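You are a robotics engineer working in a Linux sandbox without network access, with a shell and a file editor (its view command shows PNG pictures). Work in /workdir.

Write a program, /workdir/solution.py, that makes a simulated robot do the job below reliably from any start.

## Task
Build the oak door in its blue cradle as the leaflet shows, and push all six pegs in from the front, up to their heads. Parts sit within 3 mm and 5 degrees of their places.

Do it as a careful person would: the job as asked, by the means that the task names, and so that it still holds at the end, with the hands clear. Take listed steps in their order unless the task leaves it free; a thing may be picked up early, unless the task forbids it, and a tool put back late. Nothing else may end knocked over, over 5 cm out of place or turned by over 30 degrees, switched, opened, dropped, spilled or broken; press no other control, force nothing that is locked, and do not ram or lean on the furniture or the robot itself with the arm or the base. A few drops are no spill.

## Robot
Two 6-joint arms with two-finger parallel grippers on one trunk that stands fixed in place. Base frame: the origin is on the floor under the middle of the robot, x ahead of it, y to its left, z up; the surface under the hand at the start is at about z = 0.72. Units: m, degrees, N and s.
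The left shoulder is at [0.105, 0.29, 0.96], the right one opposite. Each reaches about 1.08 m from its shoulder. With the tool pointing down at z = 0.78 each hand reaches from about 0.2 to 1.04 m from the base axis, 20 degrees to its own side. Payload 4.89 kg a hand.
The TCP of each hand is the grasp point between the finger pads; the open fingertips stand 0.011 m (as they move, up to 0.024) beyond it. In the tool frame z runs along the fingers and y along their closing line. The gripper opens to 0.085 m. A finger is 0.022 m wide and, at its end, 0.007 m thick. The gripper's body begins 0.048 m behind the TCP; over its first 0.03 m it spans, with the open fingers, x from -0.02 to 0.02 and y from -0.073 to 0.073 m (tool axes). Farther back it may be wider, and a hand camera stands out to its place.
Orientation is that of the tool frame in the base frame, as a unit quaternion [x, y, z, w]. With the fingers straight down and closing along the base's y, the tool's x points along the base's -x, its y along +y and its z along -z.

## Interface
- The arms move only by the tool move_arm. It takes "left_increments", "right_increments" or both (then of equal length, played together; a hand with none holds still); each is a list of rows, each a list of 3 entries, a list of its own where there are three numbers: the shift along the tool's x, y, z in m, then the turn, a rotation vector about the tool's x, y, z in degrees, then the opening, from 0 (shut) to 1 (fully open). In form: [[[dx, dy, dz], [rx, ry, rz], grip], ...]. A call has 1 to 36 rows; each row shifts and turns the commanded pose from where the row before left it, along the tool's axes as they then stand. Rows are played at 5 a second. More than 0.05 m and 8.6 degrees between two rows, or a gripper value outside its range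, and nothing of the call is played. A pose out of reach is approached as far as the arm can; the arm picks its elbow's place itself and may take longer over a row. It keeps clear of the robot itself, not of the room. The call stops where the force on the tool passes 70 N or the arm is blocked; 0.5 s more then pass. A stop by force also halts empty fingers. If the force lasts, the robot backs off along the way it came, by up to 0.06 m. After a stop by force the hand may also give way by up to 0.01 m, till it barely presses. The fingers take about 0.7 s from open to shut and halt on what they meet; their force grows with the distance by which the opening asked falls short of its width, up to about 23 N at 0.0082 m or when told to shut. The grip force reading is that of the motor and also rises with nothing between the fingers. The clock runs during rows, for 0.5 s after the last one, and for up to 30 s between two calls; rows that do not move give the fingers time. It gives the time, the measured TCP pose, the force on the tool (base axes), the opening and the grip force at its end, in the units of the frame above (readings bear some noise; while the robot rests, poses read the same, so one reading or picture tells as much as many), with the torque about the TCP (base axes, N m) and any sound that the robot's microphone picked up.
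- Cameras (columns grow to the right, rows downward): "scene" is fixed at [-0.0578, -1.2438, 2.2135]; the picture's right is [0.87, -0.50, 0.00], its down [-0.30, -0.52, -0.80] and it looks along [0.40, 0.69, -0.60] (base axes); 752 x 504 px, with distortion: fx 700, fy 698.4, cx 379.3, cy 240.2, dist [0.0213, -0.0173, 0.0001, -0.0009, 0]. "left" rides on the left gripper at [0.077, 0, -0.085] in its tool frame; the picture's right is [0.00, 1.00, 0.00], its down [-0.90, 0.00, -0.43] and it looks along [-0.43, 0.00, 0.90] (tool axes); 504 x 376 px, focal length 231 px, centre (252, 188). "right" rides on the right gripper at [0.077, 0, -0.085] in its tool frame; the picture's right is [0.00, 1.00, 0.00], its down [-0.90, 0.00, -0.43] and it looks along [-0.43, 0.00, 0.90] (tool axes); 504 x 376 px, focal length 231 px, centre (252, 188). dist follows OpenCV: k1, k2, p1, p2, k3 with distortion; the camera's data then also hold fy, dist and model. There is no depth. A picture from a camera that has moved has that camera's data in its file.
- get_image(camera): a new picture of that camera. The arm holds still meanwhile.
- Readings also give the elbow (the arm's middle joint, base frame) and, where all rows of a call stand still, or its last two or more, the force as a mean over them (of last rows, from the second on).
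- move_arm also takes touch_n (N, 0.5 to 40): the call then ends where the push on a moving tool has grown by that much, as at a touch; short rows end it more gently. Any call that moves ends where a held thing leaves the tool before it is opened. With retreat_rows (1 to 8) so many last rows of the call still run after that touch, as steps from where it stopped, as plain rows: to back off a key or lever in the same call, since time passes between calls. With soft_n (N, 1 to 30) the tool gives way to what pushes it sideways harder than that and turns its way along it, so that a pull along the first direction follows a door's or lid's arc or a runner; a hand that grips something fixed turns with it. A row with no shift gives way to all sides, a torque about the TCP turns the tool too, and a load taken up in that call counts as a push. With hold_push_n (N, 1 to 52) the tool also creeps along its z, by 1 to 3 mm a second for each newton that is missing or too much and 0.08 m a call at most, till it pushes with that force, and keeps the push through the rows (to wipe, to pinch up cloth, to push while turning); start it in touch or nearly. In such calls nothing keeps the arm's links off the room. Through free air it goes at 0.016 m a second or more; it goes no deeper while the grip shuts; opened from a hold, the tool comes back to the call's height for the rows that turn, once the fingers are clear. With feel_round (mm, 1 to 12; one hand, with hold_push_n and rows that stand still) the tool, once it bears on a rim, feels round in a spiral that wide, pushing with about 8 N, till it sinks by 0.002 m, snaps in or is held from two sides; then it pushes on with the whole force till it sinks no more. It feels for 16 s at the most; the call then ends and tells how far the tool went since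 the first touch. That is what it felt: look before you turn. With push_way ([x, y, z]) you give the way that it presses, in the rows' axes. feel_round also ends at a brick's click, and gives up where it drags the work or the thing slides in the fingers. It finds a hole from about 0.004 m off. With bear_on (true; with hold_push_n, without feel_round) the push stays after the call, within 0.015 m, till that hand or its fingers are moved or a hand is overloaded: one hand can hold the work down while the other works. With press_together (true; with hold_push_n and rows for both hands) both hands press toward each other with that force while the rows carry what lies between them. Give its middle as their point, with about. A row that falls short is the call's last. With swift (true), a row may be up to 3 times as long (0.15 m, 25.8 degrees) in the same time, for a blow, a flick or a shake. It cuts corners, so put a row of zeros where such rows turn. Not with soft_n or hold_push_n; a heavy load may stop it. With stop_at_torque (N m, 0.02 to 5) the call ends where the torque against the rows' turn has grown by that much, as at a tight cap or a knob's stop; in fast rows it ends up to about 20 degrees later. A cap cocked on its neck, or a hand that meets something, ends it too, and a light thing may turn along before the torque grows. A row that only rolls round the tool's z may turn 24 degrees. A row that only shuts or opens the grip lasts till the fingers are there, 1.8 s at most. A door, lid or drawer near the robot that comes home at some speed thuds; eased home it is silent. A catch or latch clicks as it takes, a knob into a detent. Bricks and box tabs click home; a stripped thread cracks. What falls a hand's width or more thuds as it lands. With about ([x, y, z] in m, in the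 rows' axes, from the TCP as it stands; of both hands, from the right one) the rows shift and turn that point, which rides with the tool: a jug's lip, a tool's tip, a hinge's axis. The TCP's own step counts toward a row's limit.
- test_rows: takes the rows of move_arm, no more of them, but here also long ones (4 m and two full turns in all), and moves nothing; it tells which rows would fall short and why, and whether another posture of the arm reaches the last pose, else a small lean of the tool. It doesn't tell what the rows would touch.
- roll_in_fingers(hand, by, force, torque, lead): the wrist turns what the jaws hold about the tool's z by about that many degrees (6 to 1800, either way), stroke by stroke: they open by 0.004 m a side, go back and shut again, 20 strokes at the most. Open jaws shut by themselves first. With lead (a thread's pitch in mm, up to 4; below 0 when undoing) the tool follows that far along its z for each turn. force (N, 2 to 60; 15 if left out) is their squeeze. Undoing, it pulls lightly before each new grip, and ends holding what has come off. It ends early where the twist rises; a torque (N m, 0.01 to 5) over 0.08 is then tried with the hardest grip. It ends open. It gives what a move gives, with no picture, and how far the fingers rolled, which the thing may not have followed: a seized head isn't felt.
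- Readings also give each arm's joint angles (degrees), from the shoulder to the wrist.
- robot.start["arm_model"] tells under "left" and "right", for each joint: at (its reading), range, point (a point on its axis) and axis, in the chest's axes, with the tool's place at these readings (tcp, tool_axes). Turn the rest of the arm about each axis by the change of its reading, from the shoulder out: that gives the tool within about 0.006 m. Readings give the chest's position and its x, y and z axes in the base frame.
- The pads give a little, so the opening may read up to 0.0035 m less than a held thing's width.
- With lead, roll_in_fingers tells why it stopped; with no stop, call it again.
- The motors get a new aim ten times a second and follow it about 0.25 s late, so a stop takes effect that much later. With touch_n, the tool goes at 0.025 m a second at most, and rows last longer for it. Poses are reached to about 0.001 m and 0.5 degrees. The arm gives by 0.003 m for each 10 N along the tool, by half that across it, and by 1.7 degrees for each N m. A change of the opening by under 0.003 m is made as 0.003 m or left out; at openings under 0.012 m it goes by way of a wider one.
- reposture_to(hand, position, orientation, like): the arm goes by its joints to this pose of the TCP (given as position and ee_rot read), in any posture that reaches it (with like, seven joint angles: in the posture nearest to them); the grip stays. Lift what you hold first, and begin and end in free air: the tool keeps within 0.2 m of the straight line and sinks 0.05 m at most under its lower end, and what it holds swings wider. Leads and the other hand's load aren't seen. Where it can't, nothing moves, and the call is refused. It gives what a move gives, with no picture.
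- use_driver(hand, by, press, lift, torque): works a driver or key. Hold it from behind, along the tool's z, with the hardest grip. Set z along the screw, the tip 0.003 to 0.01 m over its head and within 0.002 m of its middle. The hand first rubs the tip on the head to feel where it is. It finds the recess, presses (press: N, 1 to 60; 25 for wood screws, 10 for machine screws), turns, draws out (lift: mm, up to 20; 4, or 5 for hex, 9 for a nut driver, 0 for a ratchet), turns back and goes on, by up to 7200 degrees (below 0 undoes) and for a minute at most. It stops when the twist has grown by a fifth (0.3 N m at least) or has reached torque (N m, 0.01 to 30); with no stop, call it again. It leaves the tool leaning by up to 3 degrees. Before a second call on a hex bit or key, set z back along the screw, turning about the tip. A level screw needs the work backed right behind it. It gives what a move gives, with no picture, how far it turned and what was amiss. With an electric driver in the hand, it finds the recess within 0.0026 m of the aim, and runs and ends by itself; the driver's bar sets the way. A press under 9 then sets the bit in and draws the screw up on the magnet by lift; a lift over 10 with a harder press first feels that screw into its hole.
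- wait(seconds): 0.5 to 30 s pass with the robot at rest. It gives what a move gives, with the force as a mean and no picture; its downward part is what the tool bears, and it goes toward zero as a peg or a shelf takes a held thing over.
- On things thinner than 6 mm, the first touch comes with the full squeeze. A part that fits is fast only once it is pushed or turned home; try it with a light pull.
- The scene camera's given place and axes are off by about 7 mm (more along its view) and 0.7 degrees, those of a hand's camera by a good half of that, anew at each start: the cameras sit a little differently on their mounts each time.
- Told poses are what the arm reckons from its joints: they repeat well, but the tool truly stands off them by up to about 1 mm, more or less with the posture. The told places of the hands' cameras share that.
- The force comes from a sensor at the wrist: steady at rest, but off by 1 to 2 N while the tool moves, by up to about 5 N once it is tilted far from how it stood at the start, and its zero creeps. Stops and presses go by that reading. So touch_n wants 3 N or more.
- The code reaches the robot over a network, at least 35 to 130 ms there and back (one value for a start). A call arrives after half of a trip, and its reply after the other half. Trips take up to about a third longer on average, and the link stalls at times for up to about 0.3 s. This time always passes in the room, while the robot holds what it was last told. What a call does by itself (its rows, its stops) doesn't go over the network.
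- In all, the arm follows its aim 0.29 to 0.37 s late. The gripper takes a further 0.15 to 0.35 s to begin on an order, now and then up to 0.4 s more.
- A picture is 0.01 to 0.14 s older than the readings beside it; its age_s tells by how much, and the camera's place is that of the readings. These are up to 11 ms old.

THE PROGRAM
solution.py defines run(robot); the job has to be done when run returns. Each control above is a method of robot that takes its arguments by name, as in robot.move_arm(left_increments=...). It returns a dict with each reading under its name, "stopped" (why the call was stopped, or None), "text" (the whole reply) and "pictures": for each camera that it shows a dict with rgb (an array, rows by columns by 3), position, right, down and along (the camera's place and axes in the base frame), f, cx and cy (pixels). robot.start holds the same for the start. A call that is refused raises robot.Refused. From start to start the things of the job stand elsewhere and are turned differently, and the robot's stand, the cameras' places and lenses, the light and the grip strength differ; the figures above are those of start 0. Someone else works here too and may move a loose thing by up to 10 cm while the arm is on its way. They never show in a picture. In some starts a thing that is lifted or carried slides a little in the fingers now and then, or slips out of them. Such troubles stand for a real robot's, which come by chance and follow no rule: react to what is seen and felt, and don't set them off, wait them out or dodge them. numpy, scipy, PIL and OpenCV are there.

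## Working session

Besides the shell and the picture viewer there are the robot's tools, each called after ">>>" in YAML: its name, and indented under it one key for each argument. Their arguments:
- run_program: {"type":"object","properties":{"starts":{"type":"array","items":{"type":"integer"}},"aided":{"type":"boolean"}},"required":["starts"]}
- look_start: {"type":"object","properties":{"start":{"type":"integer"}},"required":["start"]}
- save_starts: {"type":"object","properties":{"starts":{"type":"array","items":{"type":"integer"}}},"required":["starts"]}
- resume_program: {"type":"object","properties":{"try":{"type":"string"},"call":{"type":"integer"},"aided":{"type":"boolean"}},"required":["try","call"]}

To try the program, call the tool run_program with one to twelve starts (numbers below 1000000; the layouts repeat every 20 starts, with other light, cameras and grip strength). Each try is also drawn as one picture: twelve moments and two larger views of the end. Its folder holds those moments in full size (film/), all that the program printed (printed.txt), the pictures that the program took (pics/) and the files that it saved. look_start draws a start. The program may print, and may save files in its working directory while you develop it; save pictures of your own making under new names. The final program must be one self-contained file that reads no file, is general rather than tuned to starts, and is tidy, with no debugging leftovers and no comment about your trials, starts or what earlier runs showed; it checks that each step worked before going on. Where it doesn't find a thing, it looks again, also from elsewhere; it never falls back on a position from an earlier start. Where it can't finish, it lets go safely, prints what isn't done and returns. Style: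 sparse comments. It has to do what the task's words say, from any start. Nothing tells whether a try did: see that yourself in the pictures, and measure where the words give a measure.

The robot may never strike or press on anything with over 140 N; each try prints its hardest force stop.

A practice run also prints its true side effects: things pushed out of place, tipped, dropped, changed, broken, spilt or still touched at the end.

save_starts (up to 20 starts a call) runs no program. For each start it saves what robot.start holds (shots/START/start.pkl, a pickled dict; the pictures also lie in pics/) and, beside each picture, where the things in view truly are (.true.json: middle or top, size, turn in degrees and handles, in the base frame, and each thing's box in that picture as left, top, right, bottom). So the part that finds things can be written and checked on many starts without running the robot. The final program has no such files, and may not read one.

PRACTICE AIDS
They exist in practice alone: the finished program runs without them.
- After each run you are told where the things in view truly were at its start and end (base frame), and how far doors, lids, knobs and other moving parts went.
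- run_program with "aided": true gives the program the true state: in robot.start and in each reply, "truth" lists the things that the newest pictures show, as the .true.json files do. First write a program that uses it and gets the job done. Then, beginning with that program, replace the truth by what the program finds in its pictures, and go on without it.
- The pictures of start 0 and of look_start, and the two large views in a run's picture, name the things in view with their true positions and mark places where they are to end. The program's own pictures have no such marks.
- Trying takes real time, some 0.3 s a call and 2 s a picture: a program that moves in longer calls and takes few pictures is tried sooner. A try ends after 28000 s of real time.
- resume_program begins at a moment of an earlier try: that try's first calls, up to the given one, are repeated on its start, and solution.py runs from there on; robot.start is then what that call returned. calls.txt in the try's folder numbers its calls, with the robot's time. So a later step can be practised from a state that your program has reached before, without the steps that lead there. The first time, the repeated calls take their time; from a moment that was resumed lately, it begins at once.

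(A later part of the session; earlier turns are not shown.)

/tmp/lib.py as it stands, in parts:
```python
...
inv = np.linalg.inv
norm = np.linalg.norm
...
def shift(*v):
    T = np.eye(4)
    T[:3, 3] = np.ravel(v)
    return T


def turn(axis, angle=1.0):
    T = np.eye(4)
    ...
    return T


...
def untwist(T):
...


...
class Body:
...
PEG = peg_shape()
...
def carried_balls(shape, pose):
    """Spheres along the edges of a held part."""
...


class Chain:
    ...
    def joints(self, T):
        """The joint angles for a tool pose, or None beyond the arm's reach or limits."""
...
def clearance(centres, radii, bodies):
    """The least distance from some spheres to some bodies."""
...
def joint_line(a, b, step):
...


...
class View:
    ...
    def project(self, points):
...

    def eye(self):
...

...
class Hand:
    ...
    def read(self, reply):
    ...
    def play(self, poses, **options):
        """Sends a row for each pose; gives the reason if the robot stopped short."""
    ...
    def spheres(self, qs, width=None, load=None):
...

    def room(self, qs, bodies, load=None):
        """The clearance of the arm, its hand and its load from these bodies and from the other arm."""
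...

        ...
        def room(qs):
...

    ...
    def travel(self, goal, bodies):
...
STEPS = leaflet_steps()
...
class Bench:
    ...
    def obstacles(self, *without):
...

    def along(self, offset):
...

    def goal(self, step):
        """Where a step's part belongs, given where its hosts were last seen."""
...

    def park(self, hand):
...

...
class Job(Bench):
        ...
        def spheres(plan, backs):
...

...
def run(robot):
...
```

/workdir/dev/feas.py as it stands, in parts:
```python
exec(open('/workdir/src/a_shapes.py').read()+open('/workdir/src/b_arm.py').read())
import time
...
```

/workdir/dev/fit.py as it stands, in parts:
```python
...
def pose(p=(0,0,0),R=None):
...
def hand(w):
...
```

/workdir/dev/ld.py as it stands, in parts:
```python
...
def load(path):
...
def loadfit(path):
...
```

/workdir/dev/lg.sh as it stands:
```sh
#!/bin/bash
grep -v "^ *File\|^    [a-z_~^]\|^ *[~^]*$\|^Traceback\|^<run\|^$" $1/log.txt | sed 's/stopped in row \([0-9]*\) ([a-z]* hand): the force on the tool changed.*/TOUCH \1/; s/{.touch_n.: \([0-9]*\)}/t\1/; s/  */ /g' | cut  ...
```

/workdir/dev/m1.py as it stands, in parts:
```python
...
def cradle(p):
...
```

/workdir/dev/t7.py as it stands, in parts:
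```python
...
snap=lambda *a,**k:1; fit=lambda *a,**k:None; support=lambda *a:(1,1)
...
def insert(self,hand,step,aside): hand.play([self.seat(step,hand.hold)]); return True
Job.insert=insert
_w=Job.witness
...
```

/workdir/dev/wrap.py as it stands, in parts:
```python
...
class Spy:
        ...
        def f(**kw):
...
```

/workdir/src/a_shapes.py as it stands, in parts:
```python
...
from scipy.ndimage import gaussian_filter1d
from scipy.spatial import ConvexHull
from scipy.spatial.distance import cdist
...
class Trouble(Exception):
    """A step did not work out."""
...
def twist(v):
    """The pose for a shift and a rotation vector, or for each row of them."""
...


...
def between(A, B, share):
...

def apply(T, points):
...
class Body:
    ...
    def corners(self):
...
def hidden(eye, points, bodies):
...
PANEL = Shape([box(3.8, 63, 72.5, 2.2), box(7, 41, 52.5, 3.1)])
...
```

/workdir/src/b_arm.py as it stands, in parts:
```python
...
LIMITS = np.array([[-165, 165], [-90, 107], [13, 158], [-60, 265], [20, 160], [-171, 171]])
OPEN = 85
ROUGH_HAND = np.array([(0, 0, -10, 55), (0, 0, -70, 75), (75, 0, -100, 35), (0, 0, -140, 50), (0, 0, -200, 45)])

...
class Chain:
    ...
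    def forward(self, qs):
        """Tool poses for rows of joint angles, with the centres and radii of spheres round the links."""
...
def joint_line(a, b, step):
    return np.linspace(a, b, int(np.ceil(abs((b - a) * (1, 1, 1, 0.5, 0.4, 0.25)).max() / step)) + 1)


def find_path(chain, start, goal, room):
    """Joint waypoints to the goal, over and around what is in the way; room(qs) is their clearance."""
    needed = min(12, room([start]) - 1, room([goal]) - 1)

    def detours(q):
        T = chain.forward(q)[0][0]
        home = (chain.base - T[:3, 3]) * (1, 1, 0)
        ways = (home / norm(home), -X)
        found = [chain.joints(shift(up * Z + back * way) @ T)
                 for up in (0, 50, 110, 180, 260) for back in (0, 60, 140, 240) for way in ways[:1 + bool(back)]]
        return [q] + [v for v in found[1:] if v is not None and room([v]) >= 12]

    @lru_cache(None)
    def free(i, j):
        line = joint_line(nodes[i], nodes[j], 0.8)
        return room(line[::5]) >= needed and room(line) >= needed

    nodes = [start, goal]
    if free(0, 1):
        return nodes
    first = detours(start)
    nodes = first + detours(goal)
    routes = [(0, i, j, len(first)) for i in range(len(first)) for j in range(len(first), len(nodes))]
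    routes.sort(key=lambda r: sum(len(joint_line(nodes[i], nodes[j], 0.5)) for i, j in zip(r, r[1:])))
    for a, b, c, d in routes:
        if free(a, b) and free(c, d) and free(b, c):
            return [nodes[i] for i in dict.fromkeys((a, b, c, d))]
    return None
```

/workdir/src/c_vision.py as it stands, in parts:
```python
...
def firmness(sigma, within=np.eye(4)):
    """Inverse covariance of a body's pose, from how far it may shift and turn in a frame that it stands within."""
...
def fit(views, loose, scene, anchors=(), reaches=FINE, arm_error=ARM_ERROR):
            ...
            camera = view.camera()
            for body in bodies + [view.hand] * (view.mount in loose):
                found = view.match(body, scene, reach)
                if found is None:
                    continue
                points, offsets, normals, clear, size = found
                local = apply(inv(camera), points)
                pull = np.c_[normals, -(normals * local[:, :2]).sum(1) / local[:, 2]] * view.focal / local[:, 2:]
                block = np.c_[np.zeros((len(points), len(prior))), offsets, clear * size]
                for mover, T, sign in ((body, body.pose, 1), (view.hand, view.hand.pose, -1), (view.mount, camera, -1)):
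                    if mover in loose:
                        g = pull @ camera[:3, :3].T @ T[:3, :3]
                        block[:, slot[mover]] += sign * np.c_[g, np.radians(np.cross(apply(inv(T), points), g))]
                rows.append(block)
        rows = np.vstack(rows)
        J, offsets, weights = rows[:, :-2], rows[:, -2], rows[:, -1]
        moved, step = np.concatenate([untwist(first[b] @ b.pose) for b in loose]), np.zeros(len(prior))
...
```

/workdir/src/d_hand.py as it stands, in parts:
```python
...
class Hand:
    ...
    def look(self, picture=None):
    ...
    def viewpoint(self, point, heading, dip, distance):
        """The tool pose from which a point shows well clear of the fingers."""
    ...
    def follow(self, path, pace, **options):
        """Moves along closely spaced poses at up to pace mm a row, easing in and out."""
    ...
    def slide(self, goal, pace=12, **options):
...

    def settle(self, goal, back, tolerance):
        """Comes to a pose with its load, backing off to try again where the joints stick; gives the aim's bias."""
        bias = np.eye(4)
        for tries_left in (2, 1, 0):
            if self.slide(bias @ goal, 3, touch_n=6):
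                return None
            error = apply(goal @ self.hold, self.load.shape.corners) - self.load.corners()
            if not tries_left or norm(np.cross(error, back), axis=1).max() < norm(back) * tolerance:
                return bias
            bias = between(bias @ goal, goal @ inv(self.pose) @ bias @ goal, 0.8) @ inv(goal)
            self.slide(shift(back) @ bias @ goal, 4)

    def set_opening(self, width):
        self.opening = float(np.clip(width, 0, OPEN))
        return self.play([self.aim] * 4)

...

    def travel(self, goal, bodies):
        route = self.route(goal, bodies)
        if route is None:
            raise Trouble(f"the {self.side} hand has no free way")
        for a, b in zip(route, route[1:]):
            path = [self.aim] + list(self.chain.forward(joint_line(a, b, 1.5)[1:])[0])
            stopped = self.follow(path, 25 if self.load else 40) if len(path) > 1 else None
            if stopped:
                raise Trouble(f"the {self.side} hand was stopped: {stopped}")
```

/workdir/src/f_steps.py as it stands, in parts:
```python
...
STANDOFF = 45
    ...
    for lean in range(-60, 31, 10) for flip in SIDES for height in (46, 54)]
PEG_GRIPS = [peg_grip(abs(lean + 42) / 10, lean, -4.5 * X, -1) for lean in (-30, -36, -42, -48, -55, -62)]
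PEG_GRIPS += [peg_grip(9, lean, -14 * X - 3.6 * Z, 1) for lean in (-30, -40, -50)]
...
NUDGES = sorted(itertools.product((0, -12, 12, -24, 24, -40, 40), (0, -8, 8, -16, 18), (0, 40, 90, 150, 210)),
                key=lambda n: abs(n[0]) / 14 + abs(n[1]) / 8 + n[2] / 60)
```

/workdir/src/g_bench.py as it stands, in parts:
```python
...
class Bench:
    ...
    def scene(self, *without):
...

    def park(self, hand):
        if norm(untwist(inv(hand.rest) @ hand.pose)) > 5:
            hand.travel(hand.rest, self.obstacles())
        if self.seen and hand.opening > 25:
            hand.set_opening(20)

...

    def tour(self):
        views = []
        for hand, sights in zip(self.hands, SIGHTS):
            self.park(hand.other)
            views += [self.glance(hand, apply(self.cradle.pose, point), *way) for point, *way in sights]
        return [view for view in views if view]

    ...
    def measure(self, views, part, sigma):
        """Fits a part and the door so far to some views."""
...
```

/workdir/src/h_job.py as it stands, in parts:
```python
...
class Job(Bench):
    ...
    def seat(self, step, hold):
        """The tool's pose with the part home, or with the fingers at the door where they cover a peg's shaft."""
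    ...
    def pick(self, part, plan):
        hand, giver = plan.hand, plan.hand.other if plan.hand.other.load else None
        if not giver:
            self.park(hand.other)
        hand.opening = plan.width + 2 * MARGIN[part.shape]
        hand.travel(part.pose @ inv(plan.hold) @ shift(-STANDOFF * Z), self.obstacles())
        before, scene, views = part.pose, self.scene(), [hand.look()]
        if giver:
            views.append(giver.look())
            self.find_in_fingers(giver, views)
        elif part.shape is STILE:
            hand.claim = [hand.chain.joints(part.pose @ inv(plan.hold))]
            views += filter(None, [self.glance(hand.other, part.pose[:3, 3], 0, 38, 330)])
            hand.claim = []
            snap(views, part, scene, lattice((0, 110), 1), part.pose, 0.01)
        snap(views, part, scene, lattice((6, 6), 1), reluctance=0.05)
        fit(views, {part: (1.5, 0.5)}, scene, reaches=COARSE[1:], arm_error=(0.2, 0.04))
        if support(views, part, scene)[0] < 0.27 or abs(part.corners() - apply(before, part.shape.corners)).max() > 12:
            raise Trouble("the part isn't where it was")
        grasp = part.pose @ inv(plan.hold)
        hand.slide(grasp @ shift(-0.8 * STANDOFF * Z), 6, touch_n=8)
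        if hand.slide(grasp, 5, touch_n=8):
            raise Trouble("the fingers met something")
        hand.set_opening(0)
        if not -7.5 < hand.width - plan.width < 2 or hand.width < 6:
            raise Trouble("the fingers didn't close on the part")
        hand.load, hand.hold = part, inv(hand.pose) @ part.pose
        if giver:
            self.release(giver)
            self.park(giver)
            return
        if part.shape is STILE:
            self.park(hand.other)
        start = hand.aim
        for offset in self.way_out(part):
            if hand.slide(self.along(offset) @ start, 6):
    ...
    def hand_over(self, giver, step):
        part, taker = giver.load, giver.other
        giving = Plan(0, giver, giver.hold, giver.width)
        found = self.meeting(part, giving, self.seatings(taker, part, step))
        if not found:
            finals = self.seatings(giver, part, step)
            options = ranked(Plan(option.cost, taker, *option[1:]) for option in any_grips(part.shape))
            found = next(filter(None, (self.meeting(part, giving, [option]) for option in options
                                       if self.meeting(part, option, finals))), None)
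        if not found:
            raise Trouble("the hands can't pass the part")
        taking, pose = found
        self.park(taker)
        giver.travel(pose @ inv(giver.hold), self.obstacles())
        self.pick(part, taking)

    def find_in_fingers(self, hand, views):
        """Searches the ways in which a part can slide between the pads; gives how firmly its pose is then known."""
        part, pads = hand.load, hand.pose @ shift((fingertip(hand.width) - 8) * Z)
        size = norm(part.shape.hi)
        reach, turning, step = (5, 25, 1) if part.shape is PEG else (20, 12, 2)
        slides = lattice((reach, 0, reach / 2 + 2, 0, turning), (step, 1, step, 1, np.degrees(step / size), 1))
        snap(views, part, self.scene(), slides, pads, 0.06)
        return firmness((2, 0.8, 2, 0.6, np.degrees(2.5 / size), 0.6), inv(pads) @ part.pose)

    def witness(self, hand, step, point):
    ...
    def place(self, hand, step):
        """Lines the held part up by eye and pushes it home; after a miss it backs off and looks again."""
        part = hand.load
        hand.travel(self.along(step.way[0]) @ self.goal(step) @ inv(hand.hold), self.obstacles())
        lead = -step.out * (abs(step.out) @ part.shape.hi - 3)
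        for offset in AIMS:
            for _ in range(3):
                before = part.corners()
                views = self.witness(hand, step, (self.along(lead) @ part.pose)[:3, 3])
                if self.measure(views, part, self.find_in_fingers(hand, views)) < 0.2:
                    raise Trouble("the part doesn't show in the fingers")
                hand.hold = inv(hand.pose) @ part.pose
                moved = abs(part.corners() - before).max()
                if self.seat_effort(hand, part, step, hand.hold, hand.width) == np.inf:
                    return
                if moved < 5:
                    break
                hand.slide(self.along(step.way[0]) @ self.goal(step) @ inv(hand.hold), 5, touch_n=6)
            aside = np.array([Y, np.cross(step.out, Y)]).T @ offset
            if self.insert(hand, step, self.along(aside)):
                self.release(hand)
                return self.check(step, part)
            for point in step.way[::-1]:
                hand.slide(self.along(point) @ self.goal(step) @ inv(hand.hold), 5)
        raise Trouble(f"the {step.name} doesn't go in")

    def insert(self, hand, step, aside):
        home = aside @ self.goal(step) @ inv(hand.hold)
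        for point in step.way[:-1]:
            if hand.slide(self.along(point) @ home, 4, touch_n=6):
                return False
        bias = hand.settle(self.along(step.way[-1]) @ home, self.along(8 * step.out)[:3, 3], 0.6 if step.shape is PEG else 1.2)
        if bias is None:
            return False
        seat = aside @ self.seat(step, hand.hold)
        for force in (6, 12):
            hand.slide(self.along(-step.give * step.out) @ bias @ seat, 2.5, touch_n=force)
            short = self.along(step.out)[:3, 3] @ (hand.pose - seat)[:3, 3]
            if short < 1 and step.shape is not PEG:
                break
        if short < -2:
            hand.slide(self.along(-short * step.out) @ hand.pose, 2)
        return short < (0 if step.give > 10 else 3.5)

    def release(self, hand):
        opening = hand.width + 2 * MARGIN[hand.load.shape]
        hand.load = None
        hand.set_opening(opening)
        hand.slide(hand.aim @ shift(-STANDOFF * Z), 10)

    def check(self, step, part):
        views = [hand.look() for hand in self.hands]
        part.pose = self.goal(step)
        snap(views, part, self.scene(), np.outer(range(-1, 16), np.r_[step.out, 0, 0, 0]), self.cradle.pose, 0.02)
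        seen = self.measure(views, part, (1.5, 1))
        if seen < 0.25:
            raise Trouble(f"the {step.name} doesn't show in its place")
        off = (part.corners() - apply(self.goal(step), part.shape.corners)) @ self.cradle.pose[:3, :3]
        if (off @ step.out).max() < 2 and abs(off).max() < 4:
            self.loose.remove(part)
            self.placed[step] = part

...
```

```bash
cd /workdir && cat > dev/fz.py <<'E'
import cv2,sys,numpy as np
ims=[cv2.imread(p) for p in sys.argv[1:]]
ims=[cv2.resize(i,(756,564),interpolation=cv2.INTER_AREA) for i in ims]
if len(ims)%2: ims.append(ims[0]*0)
cv2.imwrite('/workdir/v/a.png',np.vstack([np.hstack(ims[i:i+2]) for i in range(0,len(ims),2)]))
E
python3 dev/fz.py runs/012_start4/fit002_0.jpg runs/012_start4/fit002_1.jpg runs/012_start3/fit015_0.jpg runs/012_start3/fit015_1.jpg; bash dev/lg.sh runs/012_start4 | grep "fit00\|INSERT" | head -12 | cut -c1-150
```

```text
 fit001 stile [-123.9 31.3 23.3 0.1 -0.2 -1.4] moved [-0.5 0. 0.6 0.1 0.1 0.1] sup [[0.79, 135.69], [0.82, 152.52]]
 fit002 stile [ -0.4 -0.3 132.6 0.1 1.4 0. ] moved [-0.1 -0.1 0.2 0.1 1.5 -0.2] sup [[0.65, 69.92], [0.75, 174.16]]
 INSERT lower stile MISS goal [-0. 0. 72.5] part [ -0.8 -0.3 104.4]
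 fit003 stile [ 0.2 0.3 130.9 -0.1 1.3 -0.1] moved [-0. 0.2 -1.3 -0.1 1. 0. ] sup [[0.63, 72.64], [0.71, 165.37]]
 INSERT lower stile MISS goal [-0. 0. 72.5] part [ -1.4 -0.3 101.9]
 fit004 stile [ 1.2 0.3 134.7 -0.1 -0.2 -0.1] moved [-0.2 -0.1 1.3 0.2 0.2 -0.1] sup [[0.65, 72.42], [0.59, 122.53]]
 INSERT lower stile MISS goal [-0. 0. 72.5] part [ -1.1 1.6 104.6]
 fit005 stile [ 1.1 -1.1 132.5 -0.2 -0.2 -0. ] moved [-0.3 -0.1 -0.3 -0.7 -0. 0. ] sup [[0.66, 74.09], [0.6, 124.94]]
 INSERT lower stile MISS goal [-0. 0. 72.5] part [ 0.1 -1.6 105.7]
 fit006 stile [ 1.5 -0.1 131.3 0.2 -0.2 0. ] moved [ 0.4 -0. -0. -0. -0. 0. ] sup [[0.64, 72.61], [0.61, 127.92]]
 INSERT lower stile ok goal [-0. 0. 72.5] part [-1.2 -0.3 73.4]
 fit007 stile [ 1.2 0. 72.9 -0. -1.8 -0.1] moved [ 1.2 0. -0.6 -0. -1.8 -0.1] sup [[0.73, 156.93], [0.76, 132.49]]
```

View /workdir/v/a.png

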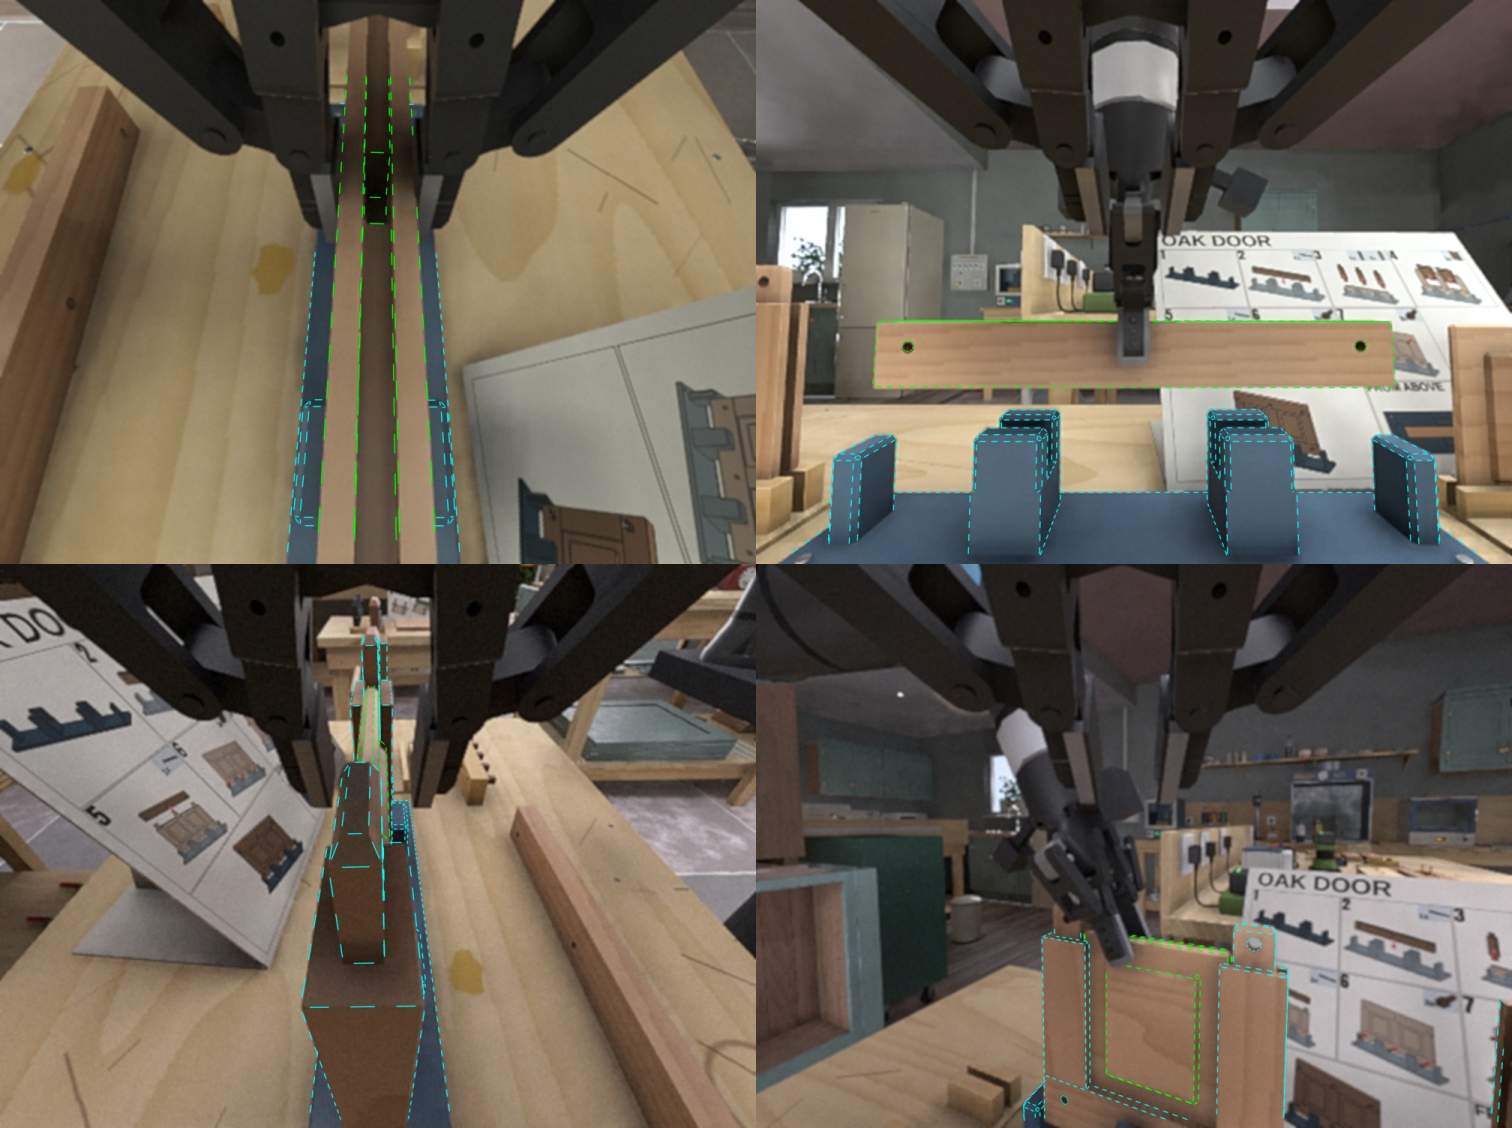

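```bash
cd /workdir && bash dev/lg.sh runs/012_start1 | sed -n '/== place lower left peg/,/CHECK/p' | cut -c1-150; cat >> dev/ld.py <<'E'
def loadstate(run,call=None,robot=None):
    k=int(run.split('start')[1])%20; f=sorted(glob.glob(f'/workdir/runs/{run}/state*.pkl'))
    st=pickle.load(open(f[-1] if call is None else f'/workdir/runs/{run}/state{call:03d}.pkl','rb'))
    class R: pass
    r=R(); r.start=pickle.load(open(f'/workdir/shots/{k}/start.pkl','rb')); job=Job(r); job.seen=True; job.cradle.pose=np.array(st['cradle'])
    mk=lambda L:[Body(globals()[n],np.array(p)) for n,p in L]
    job.loose,job.racks=mk(st['loose']),mk(st['racks']); job.placed={s:Body(s.shape,np.array(st['placed'][s.name])) for s in STEPS if s.name in st['placed']}
    for h,d in zip(job.hands,st['hands']):
        h.mount.pose=np.array(d['mount']); h.aim=h.pose=np.array(d['aim']); h.opening=d['opening']; h.width=max(h.opening,10); h.brink=d['brink']; h.angles=h.chain.joints(h.pose)
        if d['load'] is not None: h.load=job.loose[d['load']]; h.hold=np.array(d['hold'])
    return job
E
cat > dev/x2.py <<'E'
exec(open('/workdir/dev/ld.py').read())
job=loadstate('012_start1'); h=job.hands[1]; s=STEPS[11]
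g=job.along(s.way[0])@job.goal(s)@inv(h.hold); q=h.chain.joints(g); print(h.angles,q)
B=[b for b in job.obstacles() if b is not h.load]; L=carried_balls(PEG,h.hold)
print([round(h.room([x],B,L),1) for x in joint_line(h.angles,q,4)], h.pose[0,3]-h.brink)
print([(round(clearance(*h.spheres([h.angles],load=L),[b]),1)) for b in B])
job=loadstate('012_start5'); print(job.hands[0].angles,job.hands[1].angles)
E
python3 dev/x2.py; ls runs/012_start1/state* | tail -3
```

```text
== place lower left peg left z [ 0.67 -0. -0.74] cam [-0.74 -0. -0.67]
 #243 t561 l n7 at [-216.4 -234.2 151.2] err [ 0.2 -0.1 -0.5] 0.1° F [ 0.8 -1.9 -0.8] w10.4 
 #244 t566 l n19 at [-74.9 157.7 138.7] err [-0. -0. 0.4] 0.3° F [ 1.1 -2. -0.3] w10.4 
 #245 t567 l n5 at [-74.8 157.5 88.3] err [ 0.1 -0.2 0. ] 0.3° F [ 0.8 -1.1 0.4] w10.4 
 #246 t573 r n23 at [-98.2 22.8 206.4] err [ 1.3 1. -0.2] 0.2° F [ 2.6 -1.3 -1. ] w19.5 
 slid [-1. -0. 2.8] views 2
 fit027 peg [-46.1 157.3 76.8 0. 1.6 -0.1] moved [-0.5 0. -1.2 -0. -0.9 0. ] sup [[0.5, 4.61], [0.43, 2.78]]
 #249 t575 l n3 at [-76.4 157.3 88.4] err [-0.5 -0.1 -0.3] 0.2° F [ 1.4 -1.1 0.4] w10.4 t6 
 #250 t577 l n7 at [-63.8 157.3 88.7] err [ 0.1 -0.1 0. ] 0.2° F [ 1.4 -1.5 0. ] w10.4 t6 
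 #251 t581 l n15 at [-35.6 157.9 88.1] err [-1.7 0.5 -0.6] 0.2° F [ 0.2 -0.3 -0.3] w10.4 t6 TOUCH 15
 #252 t582 l n3 at [-35.4 158. 88.1] err [-1.5 0.6 -0.6] 0.2° F [-5.8 0. 0.1] w10.4 t12 
 #253 t584 l n5 at [-37.8 158.3 88.2] err [0.1 0.3 0.1] 0.4° F [ 1.1 -1.3 0.2] w10.4 
 INSERT lower left peg ok goal [ -8.9 157.2 77.9] part [ -8.9 158.1 77.2]
 #254 t586 l n4 at [-37.8 158.3 88.2] err [0.1 0.3 0.1] 0.4° F [ 0.8 -1.3 0. ] w22.4 
 #255 t588 l n7 at [-68.6 158. 120.8] err [ 0.3 -0.1 0.1] 0.4° F [ 1.2 -1. -0.2] w22.4 
 fit028 peg [ -9.1 157.8 77. 0.1 -0. -0.1] moved [-0.3 0.7 -0.9 0.1 -0. -0.1] sup [[0.64, 7.6], [0.51, 4.91]]
 CHECK lower left peg ok [-0.4 0.7 -1.2 0.1 -0. -0.1]
[ -0.38  47.18 131.55 224.76  89.55  -0.41] [ 33.44  45.55  69.02 151.24 111.59  26.13]
[np.float64(13.6), np.float64(-7.0), np.float64(-5.0), np.float64(-14.9), np.float64(-9.0), np.float64(4.1), np.float64(21.2), np.float64(36.1), np.float64(22.9), np.float64(15.7), np.float64(6.4), np.float64(1.8), np.float64(3.2), np.float64(3.5), np.float64(6.3), np.float64(8.1), np.float64(16.0)] 34.3182573979733
[np.float64(208.8), np.float64(29.7), np.float64(582.0), np.float64(633.0), np.float64(599.6), np.float64(53.8), np.float64(87.3), np.float64(115.4), np.float64(19.9), np.float64(19.3), np.float64(13.6), np.float64(101.6), np.float64(181.7), np.float64(256.9), np.float64(519.1), np.float64(262.8), np.float64(386.9), np.float64(421.9), np.float64(295.0), np.float64(308.5), np.float64(527.7), np.float64(391.7), np.float64(264.3), np.float64(545.3), np.float64(18.5), np.float64(251.4)]
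[ 39.6   49.39 110.24 198.43 117.28  29.83] [-28.28 -28.12 115.61  87.49  90.   -28.28]
runs/012_start1/state311.pkl
runs/012_start1/state330.pkl
runs/012_start1/state338.pkl
```

```bash
cd /workdir && cat > dev/fz2.py <<'E'
exec(open('/workdir/dev/ld.py').read())
# zoomed raw + stored overlay around first body: RUN:FIT ...
rows=[]
for a in sys.argv[1:]:
    run,n=a.split(':'); V,B,d=loadfit(f'/workdir/runs/{run}/fit{int(n):03d}.pkl'); ims=[]
    for i,v in enumerate(V):
        c=v.project(B[0].pose[:3,3]); h=int(30*150/norm(v.eye()-B[0].pose[:3,3]))+8
        raw=cv2.getRectSubPix(v.image.astype(np.uint8)[:,:,::-1].copy(),(2*h,int(1.5*h)),tuple(map(float,c)))
        ov=cv2.getRectSubPix(cv2.rotate(cv2.imread(f'/workdir/runs/{run}/fit{int(n):03d}_{i}.jpg'),cv2.ROTATE_180),(4*h,2*int(1.5*h)),tuple(map(float,c*2+.5)))
        ims+=[cv2.rotate(cv2.resize(x,(360,270),interpolation=cv2.INTER_CUBIC),cv2.ROTATE_180) for x in (raw,ov)]
    rows.append(np.hstack((ims+[ims[0]*0]*2)[:4]))
cv2.imwrite('/workdir/v/a.png',np.vstack(rows))
E
bash dev/lg.sh runs/012_start3 | grep -A1 "slid \[ *5. 4" | cut -c1-100;  bash dev/lg.sh runs/012_start1 | grep -A1 "slid.*\(11\.\|-8\.3\)" | cut -c1-100; python3 dev/fz2.py 012_start1:27 012_start1:28 012_start1:30 012_start1:37
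```

```text
 slid [ 5. 4. -22.1] views 2
 fit046 peg [-49.5 156.3 242.9 0.1 -26.3 0. ] moved [ 0.1 -0.5 0.6 0. -4. -0.1] sup [[0.38, 7.16], [
 slid [-1. 0. 11.] views 2
 fit036 peg [-45.8 158. 238. 0. 12.5 0.4] moved [-0.3 -0. -0.8 -0. 1.3 -0. ] sup [[0.47, 3.28], [0.2
--
 slid [ 1. -3. -8.3] views 2
 fit037 peg [-48.7 157. 244.5 0. -6.9 0.1] moved [ 0.1 -0.3 -1.4 0. 1.2 -0. ] sup [[0.42, 3.79], [0.
```

View /workdir/v/a.png

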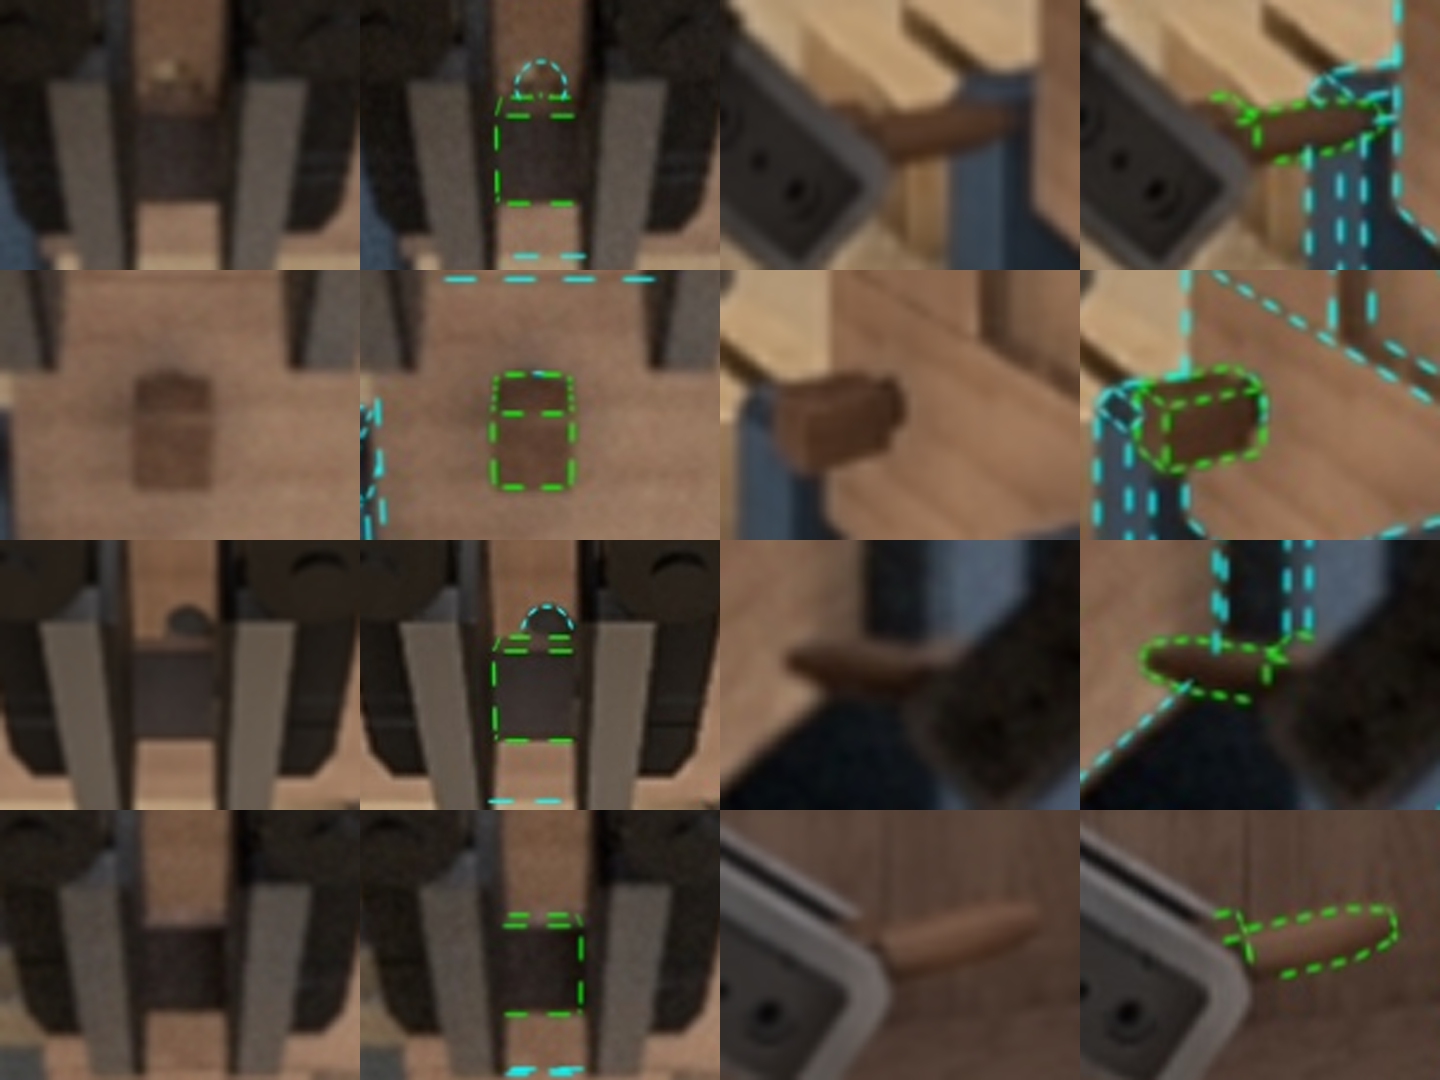

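```bash
cd /workdir && cat > dev/x_reach.py <<'E'

def run(robot):
    job=Job(robot); L,R=job.hands; job.cradle.pose=shift(740,400,720)
    job.park(R); job.park(L)
    for x,y,z,lean in ((530,100,1000,46),(530,40,960,46),(530,-25,960,46),(500,-25,960,46),(530,-100,960,46),(620,-200,960,46),(530,-25,960,30),(450,100,960,46),(450,290,960,46),(450,290,960,70)):
        T=shift(x,y,z)@turn(Y,180-lean); q=L.chain.joints(T)
        if q is None: print(x,y,'noik'); continue
        try: L.travel(T,[])
        except Trouble as e: print(x,y,e); continue
        L.play([T]*4)
        d=untwist(inv(L.aim)@shift(0,0,-170)@L.aim)
        r=robot.test_rows(left_increments=[[(d[:3]/1000).tolist(),[0,0,0],1.0]])
        print(x,y,z,lean,'q',L.angles.round(),'err',(L.pose-T)[:3,3].round(1),'low q',L.chain.joints(shift(0,0,-170)@T),r['text'][:230])
E
cat /tmp/lib.py dev/x_reach.py dev/wrap.py > solution.py
```

```text
(no output)
```

>>> run_program:
  starts: [5]

```text
start 5: the program ran to its end; ended at 34 s after 26 calls; force stops 0; side effects: none; picture: runs/013_start5/film.png
truly, at the start (base frame, m): grooved door stile middle [0.617, 0.467, 0.742], turned -91.0 degrees; grooved door stile middle [0.525, 0.415, 0.742], turned -75.0 degrees; end door rail middle [0.56, 0.69, 0.823], turned -90.0 degrees; centre door rail middle [0.76, 0.69, 0.823], turned -90.0 degrees; end door rail middle [0.66, 0.69, 0.823], turned -90.0 degrees; raised door panel middle [0.69, 0.08, 0.798], turned -90.0 degrees; raised door panel middle [0.77, 0.08, 0.798], turned -90.0 degrees; square headed peg middle [0.591, 0.165, 0.753], turned -90.0 degrees; square headed peg middle [0.591, 0.127, 0.753], turned -90.0 degrees; square headed peg middle [0.591, 0.089,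 0.753], turned -90.0 degrees; square headed peg middle [0.591, 0.051, 0.753], turned -90.0 degrees; square headed peg middle [0.591, 0.013, 0.753], turned -90.0 degrees; square headed peg middle [0.591, -0.025, 0.753], turned -90.0 degrees
truly, at the end (base frame, m): grooved door stile middle [0.617, 0.467, 0.742], turned -91.0 degrees; grooved door stile middle [0.525, 0.415, 0.742], turned -75.0 degrees; end door rail middle [0.56, 0.69, 0.823], turned -90.0 degrees; centre door rail middle [0.76, 0.69, 0.823], turned -90.0 degrees; end door rail middle [0.66, 0.69, 0.823], turned -90.0 degrees; raised door panel middle [0.69, 0.08, 0.798], turned -90.0 degrees; raised door panel middle [0.77, 0.08, 0.798], turned -90.0 degrees; square headed peg middle [0.591, 0.165, 0.753], turned -90.0 degrees; square headed peg middle [0.591, 0.127, 0.753], turned -90.0 degrees; square headed peg middle [0.591, 0.089, 0.753], turned -90.0 degrees; square headed peg middle [0.591, 0.051, 0.753], turned -90.0 degrees; square headed peg middle [0.591, 0.013, 0.753], turned -90.0 degrees; square headed peg middle [0.591, -0.025, 0.753], turned -90.0 degrees
530 100 1000 46 q [ 29.   9. 126. 177. 111.  22.] err [-0.2 -0.3  0.5] low q [ 29.33  34.48 130.75 207.31 110.63  21.32] every row is in reach
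530 40 960 46 q [ 36.  18. 121. 180. 115.  27.] err [ 0.6 -0.2  0.1] low q [ 35.94  42.49 122.89 205.36 114.97  26.73] every row is in reach
530 -25 960 46 q [ 42.  23. 113. 174. 119.  32.] err [0.5 0.1 0.8] low q [ 41.86  44.48 114.54 196.66 118.68  31.89] every row is in reach
500 -25 960 46 q [ 44.  21. 116. 174. 120.  34.] err [0.7 0.  0.2] low q [ 44.16  43.37 117.47 197.45 120.07  34.  ] every row is in reach
530 -100 960 46 q [ 47.  29. 102. 166. 122.  37.] err [ 0.1 -0.1  0.4] low q [ 47.41  47.76 103.82 186.6  121.98  37.08] every row is in reach
620 -200 960 46 q [ 48.  44.  76. 154. 122.  37.] err [ 0.7 -0.1  0.3] low q [ 47.53  58.53  77.24 170.73 122.04  37.19] every row is in reach
530 -25 960 30 q [ 38.  20. 107. 151. 108.  34.] err [ 0.5 -0.3  0.7] low q [ 38.19  37.67 111.88 173.96 108.01  34.26] every row is in reach
450 100 960 46 q [ 36.   7. 136. 184. 115.  26.] err [ 0.6 -0.1  0.4] low q [ 35.68  39.96 138.21 218.24 114.81  26.51] every row is in reach
450 290 noik
450 290 noik
```

```bash
cd /workdir && cat > dev/ed.py <<'E'
def sub(path,a,b,n=1):
    s=open(path).read(); assert s.count(a)>=1,(path,a); open(path,'w').write(s.replace(a,b) if n==0 else s.replace(a,b,n))
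def cut(path,a,b,new):
    s=open(path).read(); i=s.index(a); j=len(s) if b is None else s.index(b,i); open(path,'w').write(s[:i]+new+s[j:])
A,B,C,D,E,F,G,H=['/workdir/src/'+n for n in 'a_shapes.py b_arm.py c_vision.py d_hand.py e_find.py f_steps.py g_bench.py h_job.py'.split()]
E
python3 - <<'E'
exec(open('/workdir/dev/ed.py').read())
cut(B,'def find_path',None,'''def find_path(chain, start, goal, room):
    """Joint waypoints to the goal, over and around what is in the way; room(qs) is their clearance."""
    needed = min(12, 0.7 * room([start]) - 1, 0.7 * room([goal]) - 1, room([start]) - 1)

    def free(a, b):
        line = joint_line(a, b, 0.8)
        return room(line[::5]) >= needed and room(line) >= needed

    if free(start, goal):
        return [start, goal]
    nodes = [start, goal]
    for T in chain.forward([start, goal, (start + goal) / 2])[0]:
        for up, back, aside in itertools.product((0, 60, 150, 260), (0, 60, 150), (0, -130, 130)):
            q = chain.joints(shift(-back, aside, up) @ T) if up or back else None
            if q is not None and room([q]) >= 14:
                nodes.append(q)
    lengths, checked = cdist(nodes * JOINT_WEIGHTS, nodes * JOINT_WEIGHTS, "chebyshev") + 8, set()
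    for _ in range(300):
        before, route = dijkstra(lengths, indices=1, return_predecessors=True)[1], [0]
        while before[route[-1]] >= 0:
            route.append(before[route[-1]])
        if route[-1] != 1:
            break
        for i, j in zip(route, route[1:]):
            if (i, j) not in checked and not free(nodes[i], nodes[j]):
                lengths[i, j] = lengths[j, i] = np.inf
                break
            checked.add((i, j))
        else:
            return [nodes[i] for i in route]
    return None
''')
sub(B,'(b - a) * (1, 1, 1, 0.5, 0.4, 0.25)','(b - a) * JOINT_WEIGHTS')
sub(B,'OPEN = 85\n','JOINT_WEIGHTS = np.array([1, 1, 1, 0.5, 0.4, 0.25])\nOPEN = 85\n')
sub(A,'from scipy.spatial import','from scipy.sparse.csgraph import dijkstra\nfrom scipy.spatial import')
sub(C,'offsets, clear * size]','offsets, clear * size / (1 + clear @ size / 30)]')
cut(D,'    def travel(',None,'''    def travel(self, route):
        for a, b in zip(route, route[1:]):
            path = [self.aim] + list(self.chain.forward(joint_line(a, b, 1.5)[1:])[0])
            stopped = self.follow(path, 25 if self.load else 40) if len(path) > 1 else None
            if stopped:
                raise Trouble(f"the {self.side} hand was stopped: {stopped}")
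            # The rows are relative, so the robot's aim drifts away from the one kept here.
            self.aim = between(self.aim, self.pose, 0.75)
''')
cut(G,'    def park(','    def tour(','''    def move(self, hand, goal):
        route = hand.route(goal, self.obstacles())
        if route is None and not hand.other.load:
            aside = hand.other.route(hand.other.rest, self.obstacles())
            if aside:
                hand.other.travel(aside)
                route = hand.route(goal, self.obstacles())
        if route is None:
            raise Trouble(f"the {hand.side} hand has no free way")
        hand.travel(route)

    def park(self, hand):
        if norm(untwist(inv(hand.rest) @ hand.pose)) > 20:
            self.move(hand, hand.rest)
        if self.seen and hand.opening > 25:
            hand.set_opening(20)

    def glance(self, hand, point, heading, dip, distance, through=()):
        """A view of a point past some bodies from about this direction, or None where the hand can't get to any."""
        obstacles = self.obstacles()

        def usable(goal):
            q = hand.chain.joints(goal)
            eye = (goal @ hand.mount.pose)[:3, 3]
            return q is not None and hand.room([q], obstacles) > 16 and not hidden(eye, point[None], through)[0]

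        goals = (hand.viewpoint(point, *np.add((heading, dip, distance), more)) for more in NUDGES)
        for goal in itertools.islice(filter(usable, goals), 0, 12, 4):
            route = hand.route(goal, obstacles)
            if route:
                hand.travel(route)
                return hand.look()
        return None

''')
sub(H,'hand.travel(part.pose @ inv(plan.hold) @ shift(-STANDOFF * Z), self.obstacles())','self.move(hand, part.pose @ inv(plan.hold) @ shift(-STANDOFF * Z))')
sub(H,'giver.travel(pose @ inv(giver.hold), self.obstacles())','self.move(giver, pose @ inv(giver.hold))')
sub(H,'hand.travel(self.along(step.way[0]) @ self.goal(step) @ inv(hand.hold), self.obstacles())','self.move(hand, self.along(step.way[0]) @ self.goal(step) @ inv(hand.hold))')
sub(H,'''        hand.slide(grasp @ shift(-0.8 * STANDOFF * Z), 6, touch_n=8)
        if hand.slide(grasp, 5, touch_n=8):
''','''        hand.slide(grasp @ shift(-0.75 * STANDOFF * Z), 6)
        hand.aim = between(hand.aim, hand.pose, 0.6)
        if hand.slide(grasp, 5, touch_n=8):
''')
sub(H,'''        hand.load, hand.hold = part, inv(hand.pose) @ part.pose
        if giver:''','''        # The pads square the part up and centre it between them.
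        hand.load, hand.hold = part, twist(untwist(inv(hand.pose) @ grasp) * (1, 0, 1, 0, 1, 0)) @ plan.hold
        if giver:''')
sub(H,'''        snap(views, part, self.scene(), slides, pads, 0.06)
        return firmness((2, 0.8, 2, 0.6, np.degrees(2.5 / size), 0.6), inv(pads) @ part.pose)
''','''        part.pose = hand.pose @ hand.hold
        snap(views, part, self.scene(), slides, pads, 0.1 if part.shape is PEG else 0.06)
        return firmness((2, 0.7, 2, 0.12, np.degrees(2.5 / size), 0.12), inv(pads) @ part.pose)
''')
cut(H,'        seat = aside @ self.seat(step, hand.hold)','    def release','''        seat, out = self.seat(step, hand.hold), self.along(step.out)[:3, 3]

        def short():
            return out @ (hand.pose - seat)[:3, 3]

        def push(force):
            return hand.slide(shift(-(short() + step.give) * out) @ hand.aim, 2.5, touch_n=force)

        # Each stop leaves the hand where the chamfers have steered it, so a new push goes on from there.
        home = 0 if step.give > 10 else 3.5
        push(6)
        for force in (10, 13, 13) if short() > home else [10] * (step.shape is PEG):
            if not push(force) or short() < home:
                break
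        if short() > home:
            hand.play([hand.aim] * 3, hold_push_n=10, feel_round=3, push_way=(-out @ hand.aim[:3, :3]).tolist())
            hand.aim = hand.pose
            push(12)
        return short() < home

''')
sub(H,'''        home = aside @ self.goal(step) @ inv(hand.hold)
        for point in step.way[:-1]:
            if hand.slide(self.along(point) @ home, 4, touch_n=6):
                return False
        bias = hand.settle(self.along(step.way[-1]) @ home, self.along(8 * step.out)[:3, 3], 0.6 if step.shape is PEG else 1.2)
        if bias is None:
            return False
''','''        *way, last = [aside @ self.along(point) @ self.goal(step) @ inv(hand.hold) for point in step.way]
        if any(hand.slide(pose, 4, touch_n=6) for pose in way):
            return False
        hand.settle(last, self.along(8 * step.out)[:3, 3], 0.6 if step.shape is PEG else 1)
''')
cut(D,'    def settle','    def set_opening','''    def settle(self, goal, back, tolerance):
        """Brings the load to a pose, backing off to come again where the joints stick."""
        aim = goal
        for tries_left in (2, 1, 0):
            stopped = self.slide(aim, 3, touch_n=6)
            error = apply(goal @ self.hold, self.load.shape.corners) - self.load.corners()
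            if stopped or not tries_left or norm(np.cross(error, back), axis=1).max() < norm(back) * tolerance:
                return
            aim = between(aim, goal @ inv(self.pose) @ aim, 0.8)
            self.slide(shift(back) @ aim, 4)

''')
sub(H,'if (off @ step.out).max() < 2 and abs(off).max() < 4:','if (off @ step.out).max() < (4.5 if step.shape is PANEL else 2) and abs(off).max() < 5:')
sub(H,'seen = self.measure(views, part, (1.5, 1))','seen = self.measure(views, part, (2, 0.6))')
sub(F,'lean, -4.5 * X, -1)','lean, -6.5 * X, -1)')
E
sh dev/dev.sh; cat > dev/x2.py <<'E'
exec(open('/workdir/dev/ld.py').read())
job=loadstate('012_start1'); h=job.hands[1]; s=STEPS[11]
g=job.along(s.way[0])@job.goal(s)@inv(h.hold); t=time.time(); r=h.route(g,job.obstacles()); print(r and [(h.chain.forward(q)[0][0]-job.cradle.pose)[:3,3].round() for q in r],time.time()-t)
job=loadstate('012_start4'); h=job.hands[1]; t=time.time(); r=h.route(h.rest,job.obstacles()); print(r and len(r),time.time()-t)
E
python3 dev/x2.py; export OMP_NUM_THREADS=1 OPENBLAS_NUM_THREADS=1; sed -i 's/^Job.insert=insert/Job.insert=insert/' dev/t7.py; (timeout 500 python3 dev/t7.py 0 1 3 > /tmp/o1 2>&1 &  timeout 500 python3 dev/t7.py 4 5 13 > /tmp/o2 2>&1; wait); cat /tmp/o1 /tmp/o2 | sed 's/([^)]*[0-9])//g' | cut -c1-300
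```

```text
[array([-216., -388.,   42.]), array([-216., -258.,  102.]), array([-76.,  -0., 255.])] 0.6658575534820557
3 0.4449634552001953
0 | l0.0  | l0.0  | l2.2  | l0.0  | l2.1  | l6.6  | l1.1  | l2.3  | l2.3  | l2.3  | l2.3  | l2.4  | l2.5  23.7
1 | l0.0  | l0.0  | l2.9  | l0.0  | l4.7  | r4.4  | l1.0  | l2.7  | r2.6  | r2.3  | l3.1  | r2.6  | r2.4  17.7
3 | l0.0  | l0.0  | l3.6  | l0.0  | l3.7  | r0.6 >l4.3  | l1.8  | l2.3  | l2.4  | l2.5  | l2.6  | l2.7  | r2.6  24.0
4 | r0.3  | l0.0  | r6.7  | l2.0  | r6.3  | r3.0  | r2.1  | r2.3  | r2.3  | r2.3  | r2.3  | r2.3  | r2.3  20.9
5 | l0.0  | l0.0  | l1.1  | l0.0  | l0.0  | l0.0  | l0.0  | l2.8  | l2.3  | l2.3  | l2.3  | l2.3  | l2.4  21.9
13 | l2.1  | l0.0  | l4.4  | l0.0  | l7.2  | r0.5 >l6.8  | l2.1  | l2.6  | l2.7  | r2.3  | l3.0  | r2.8  | r2.3  21.1
```

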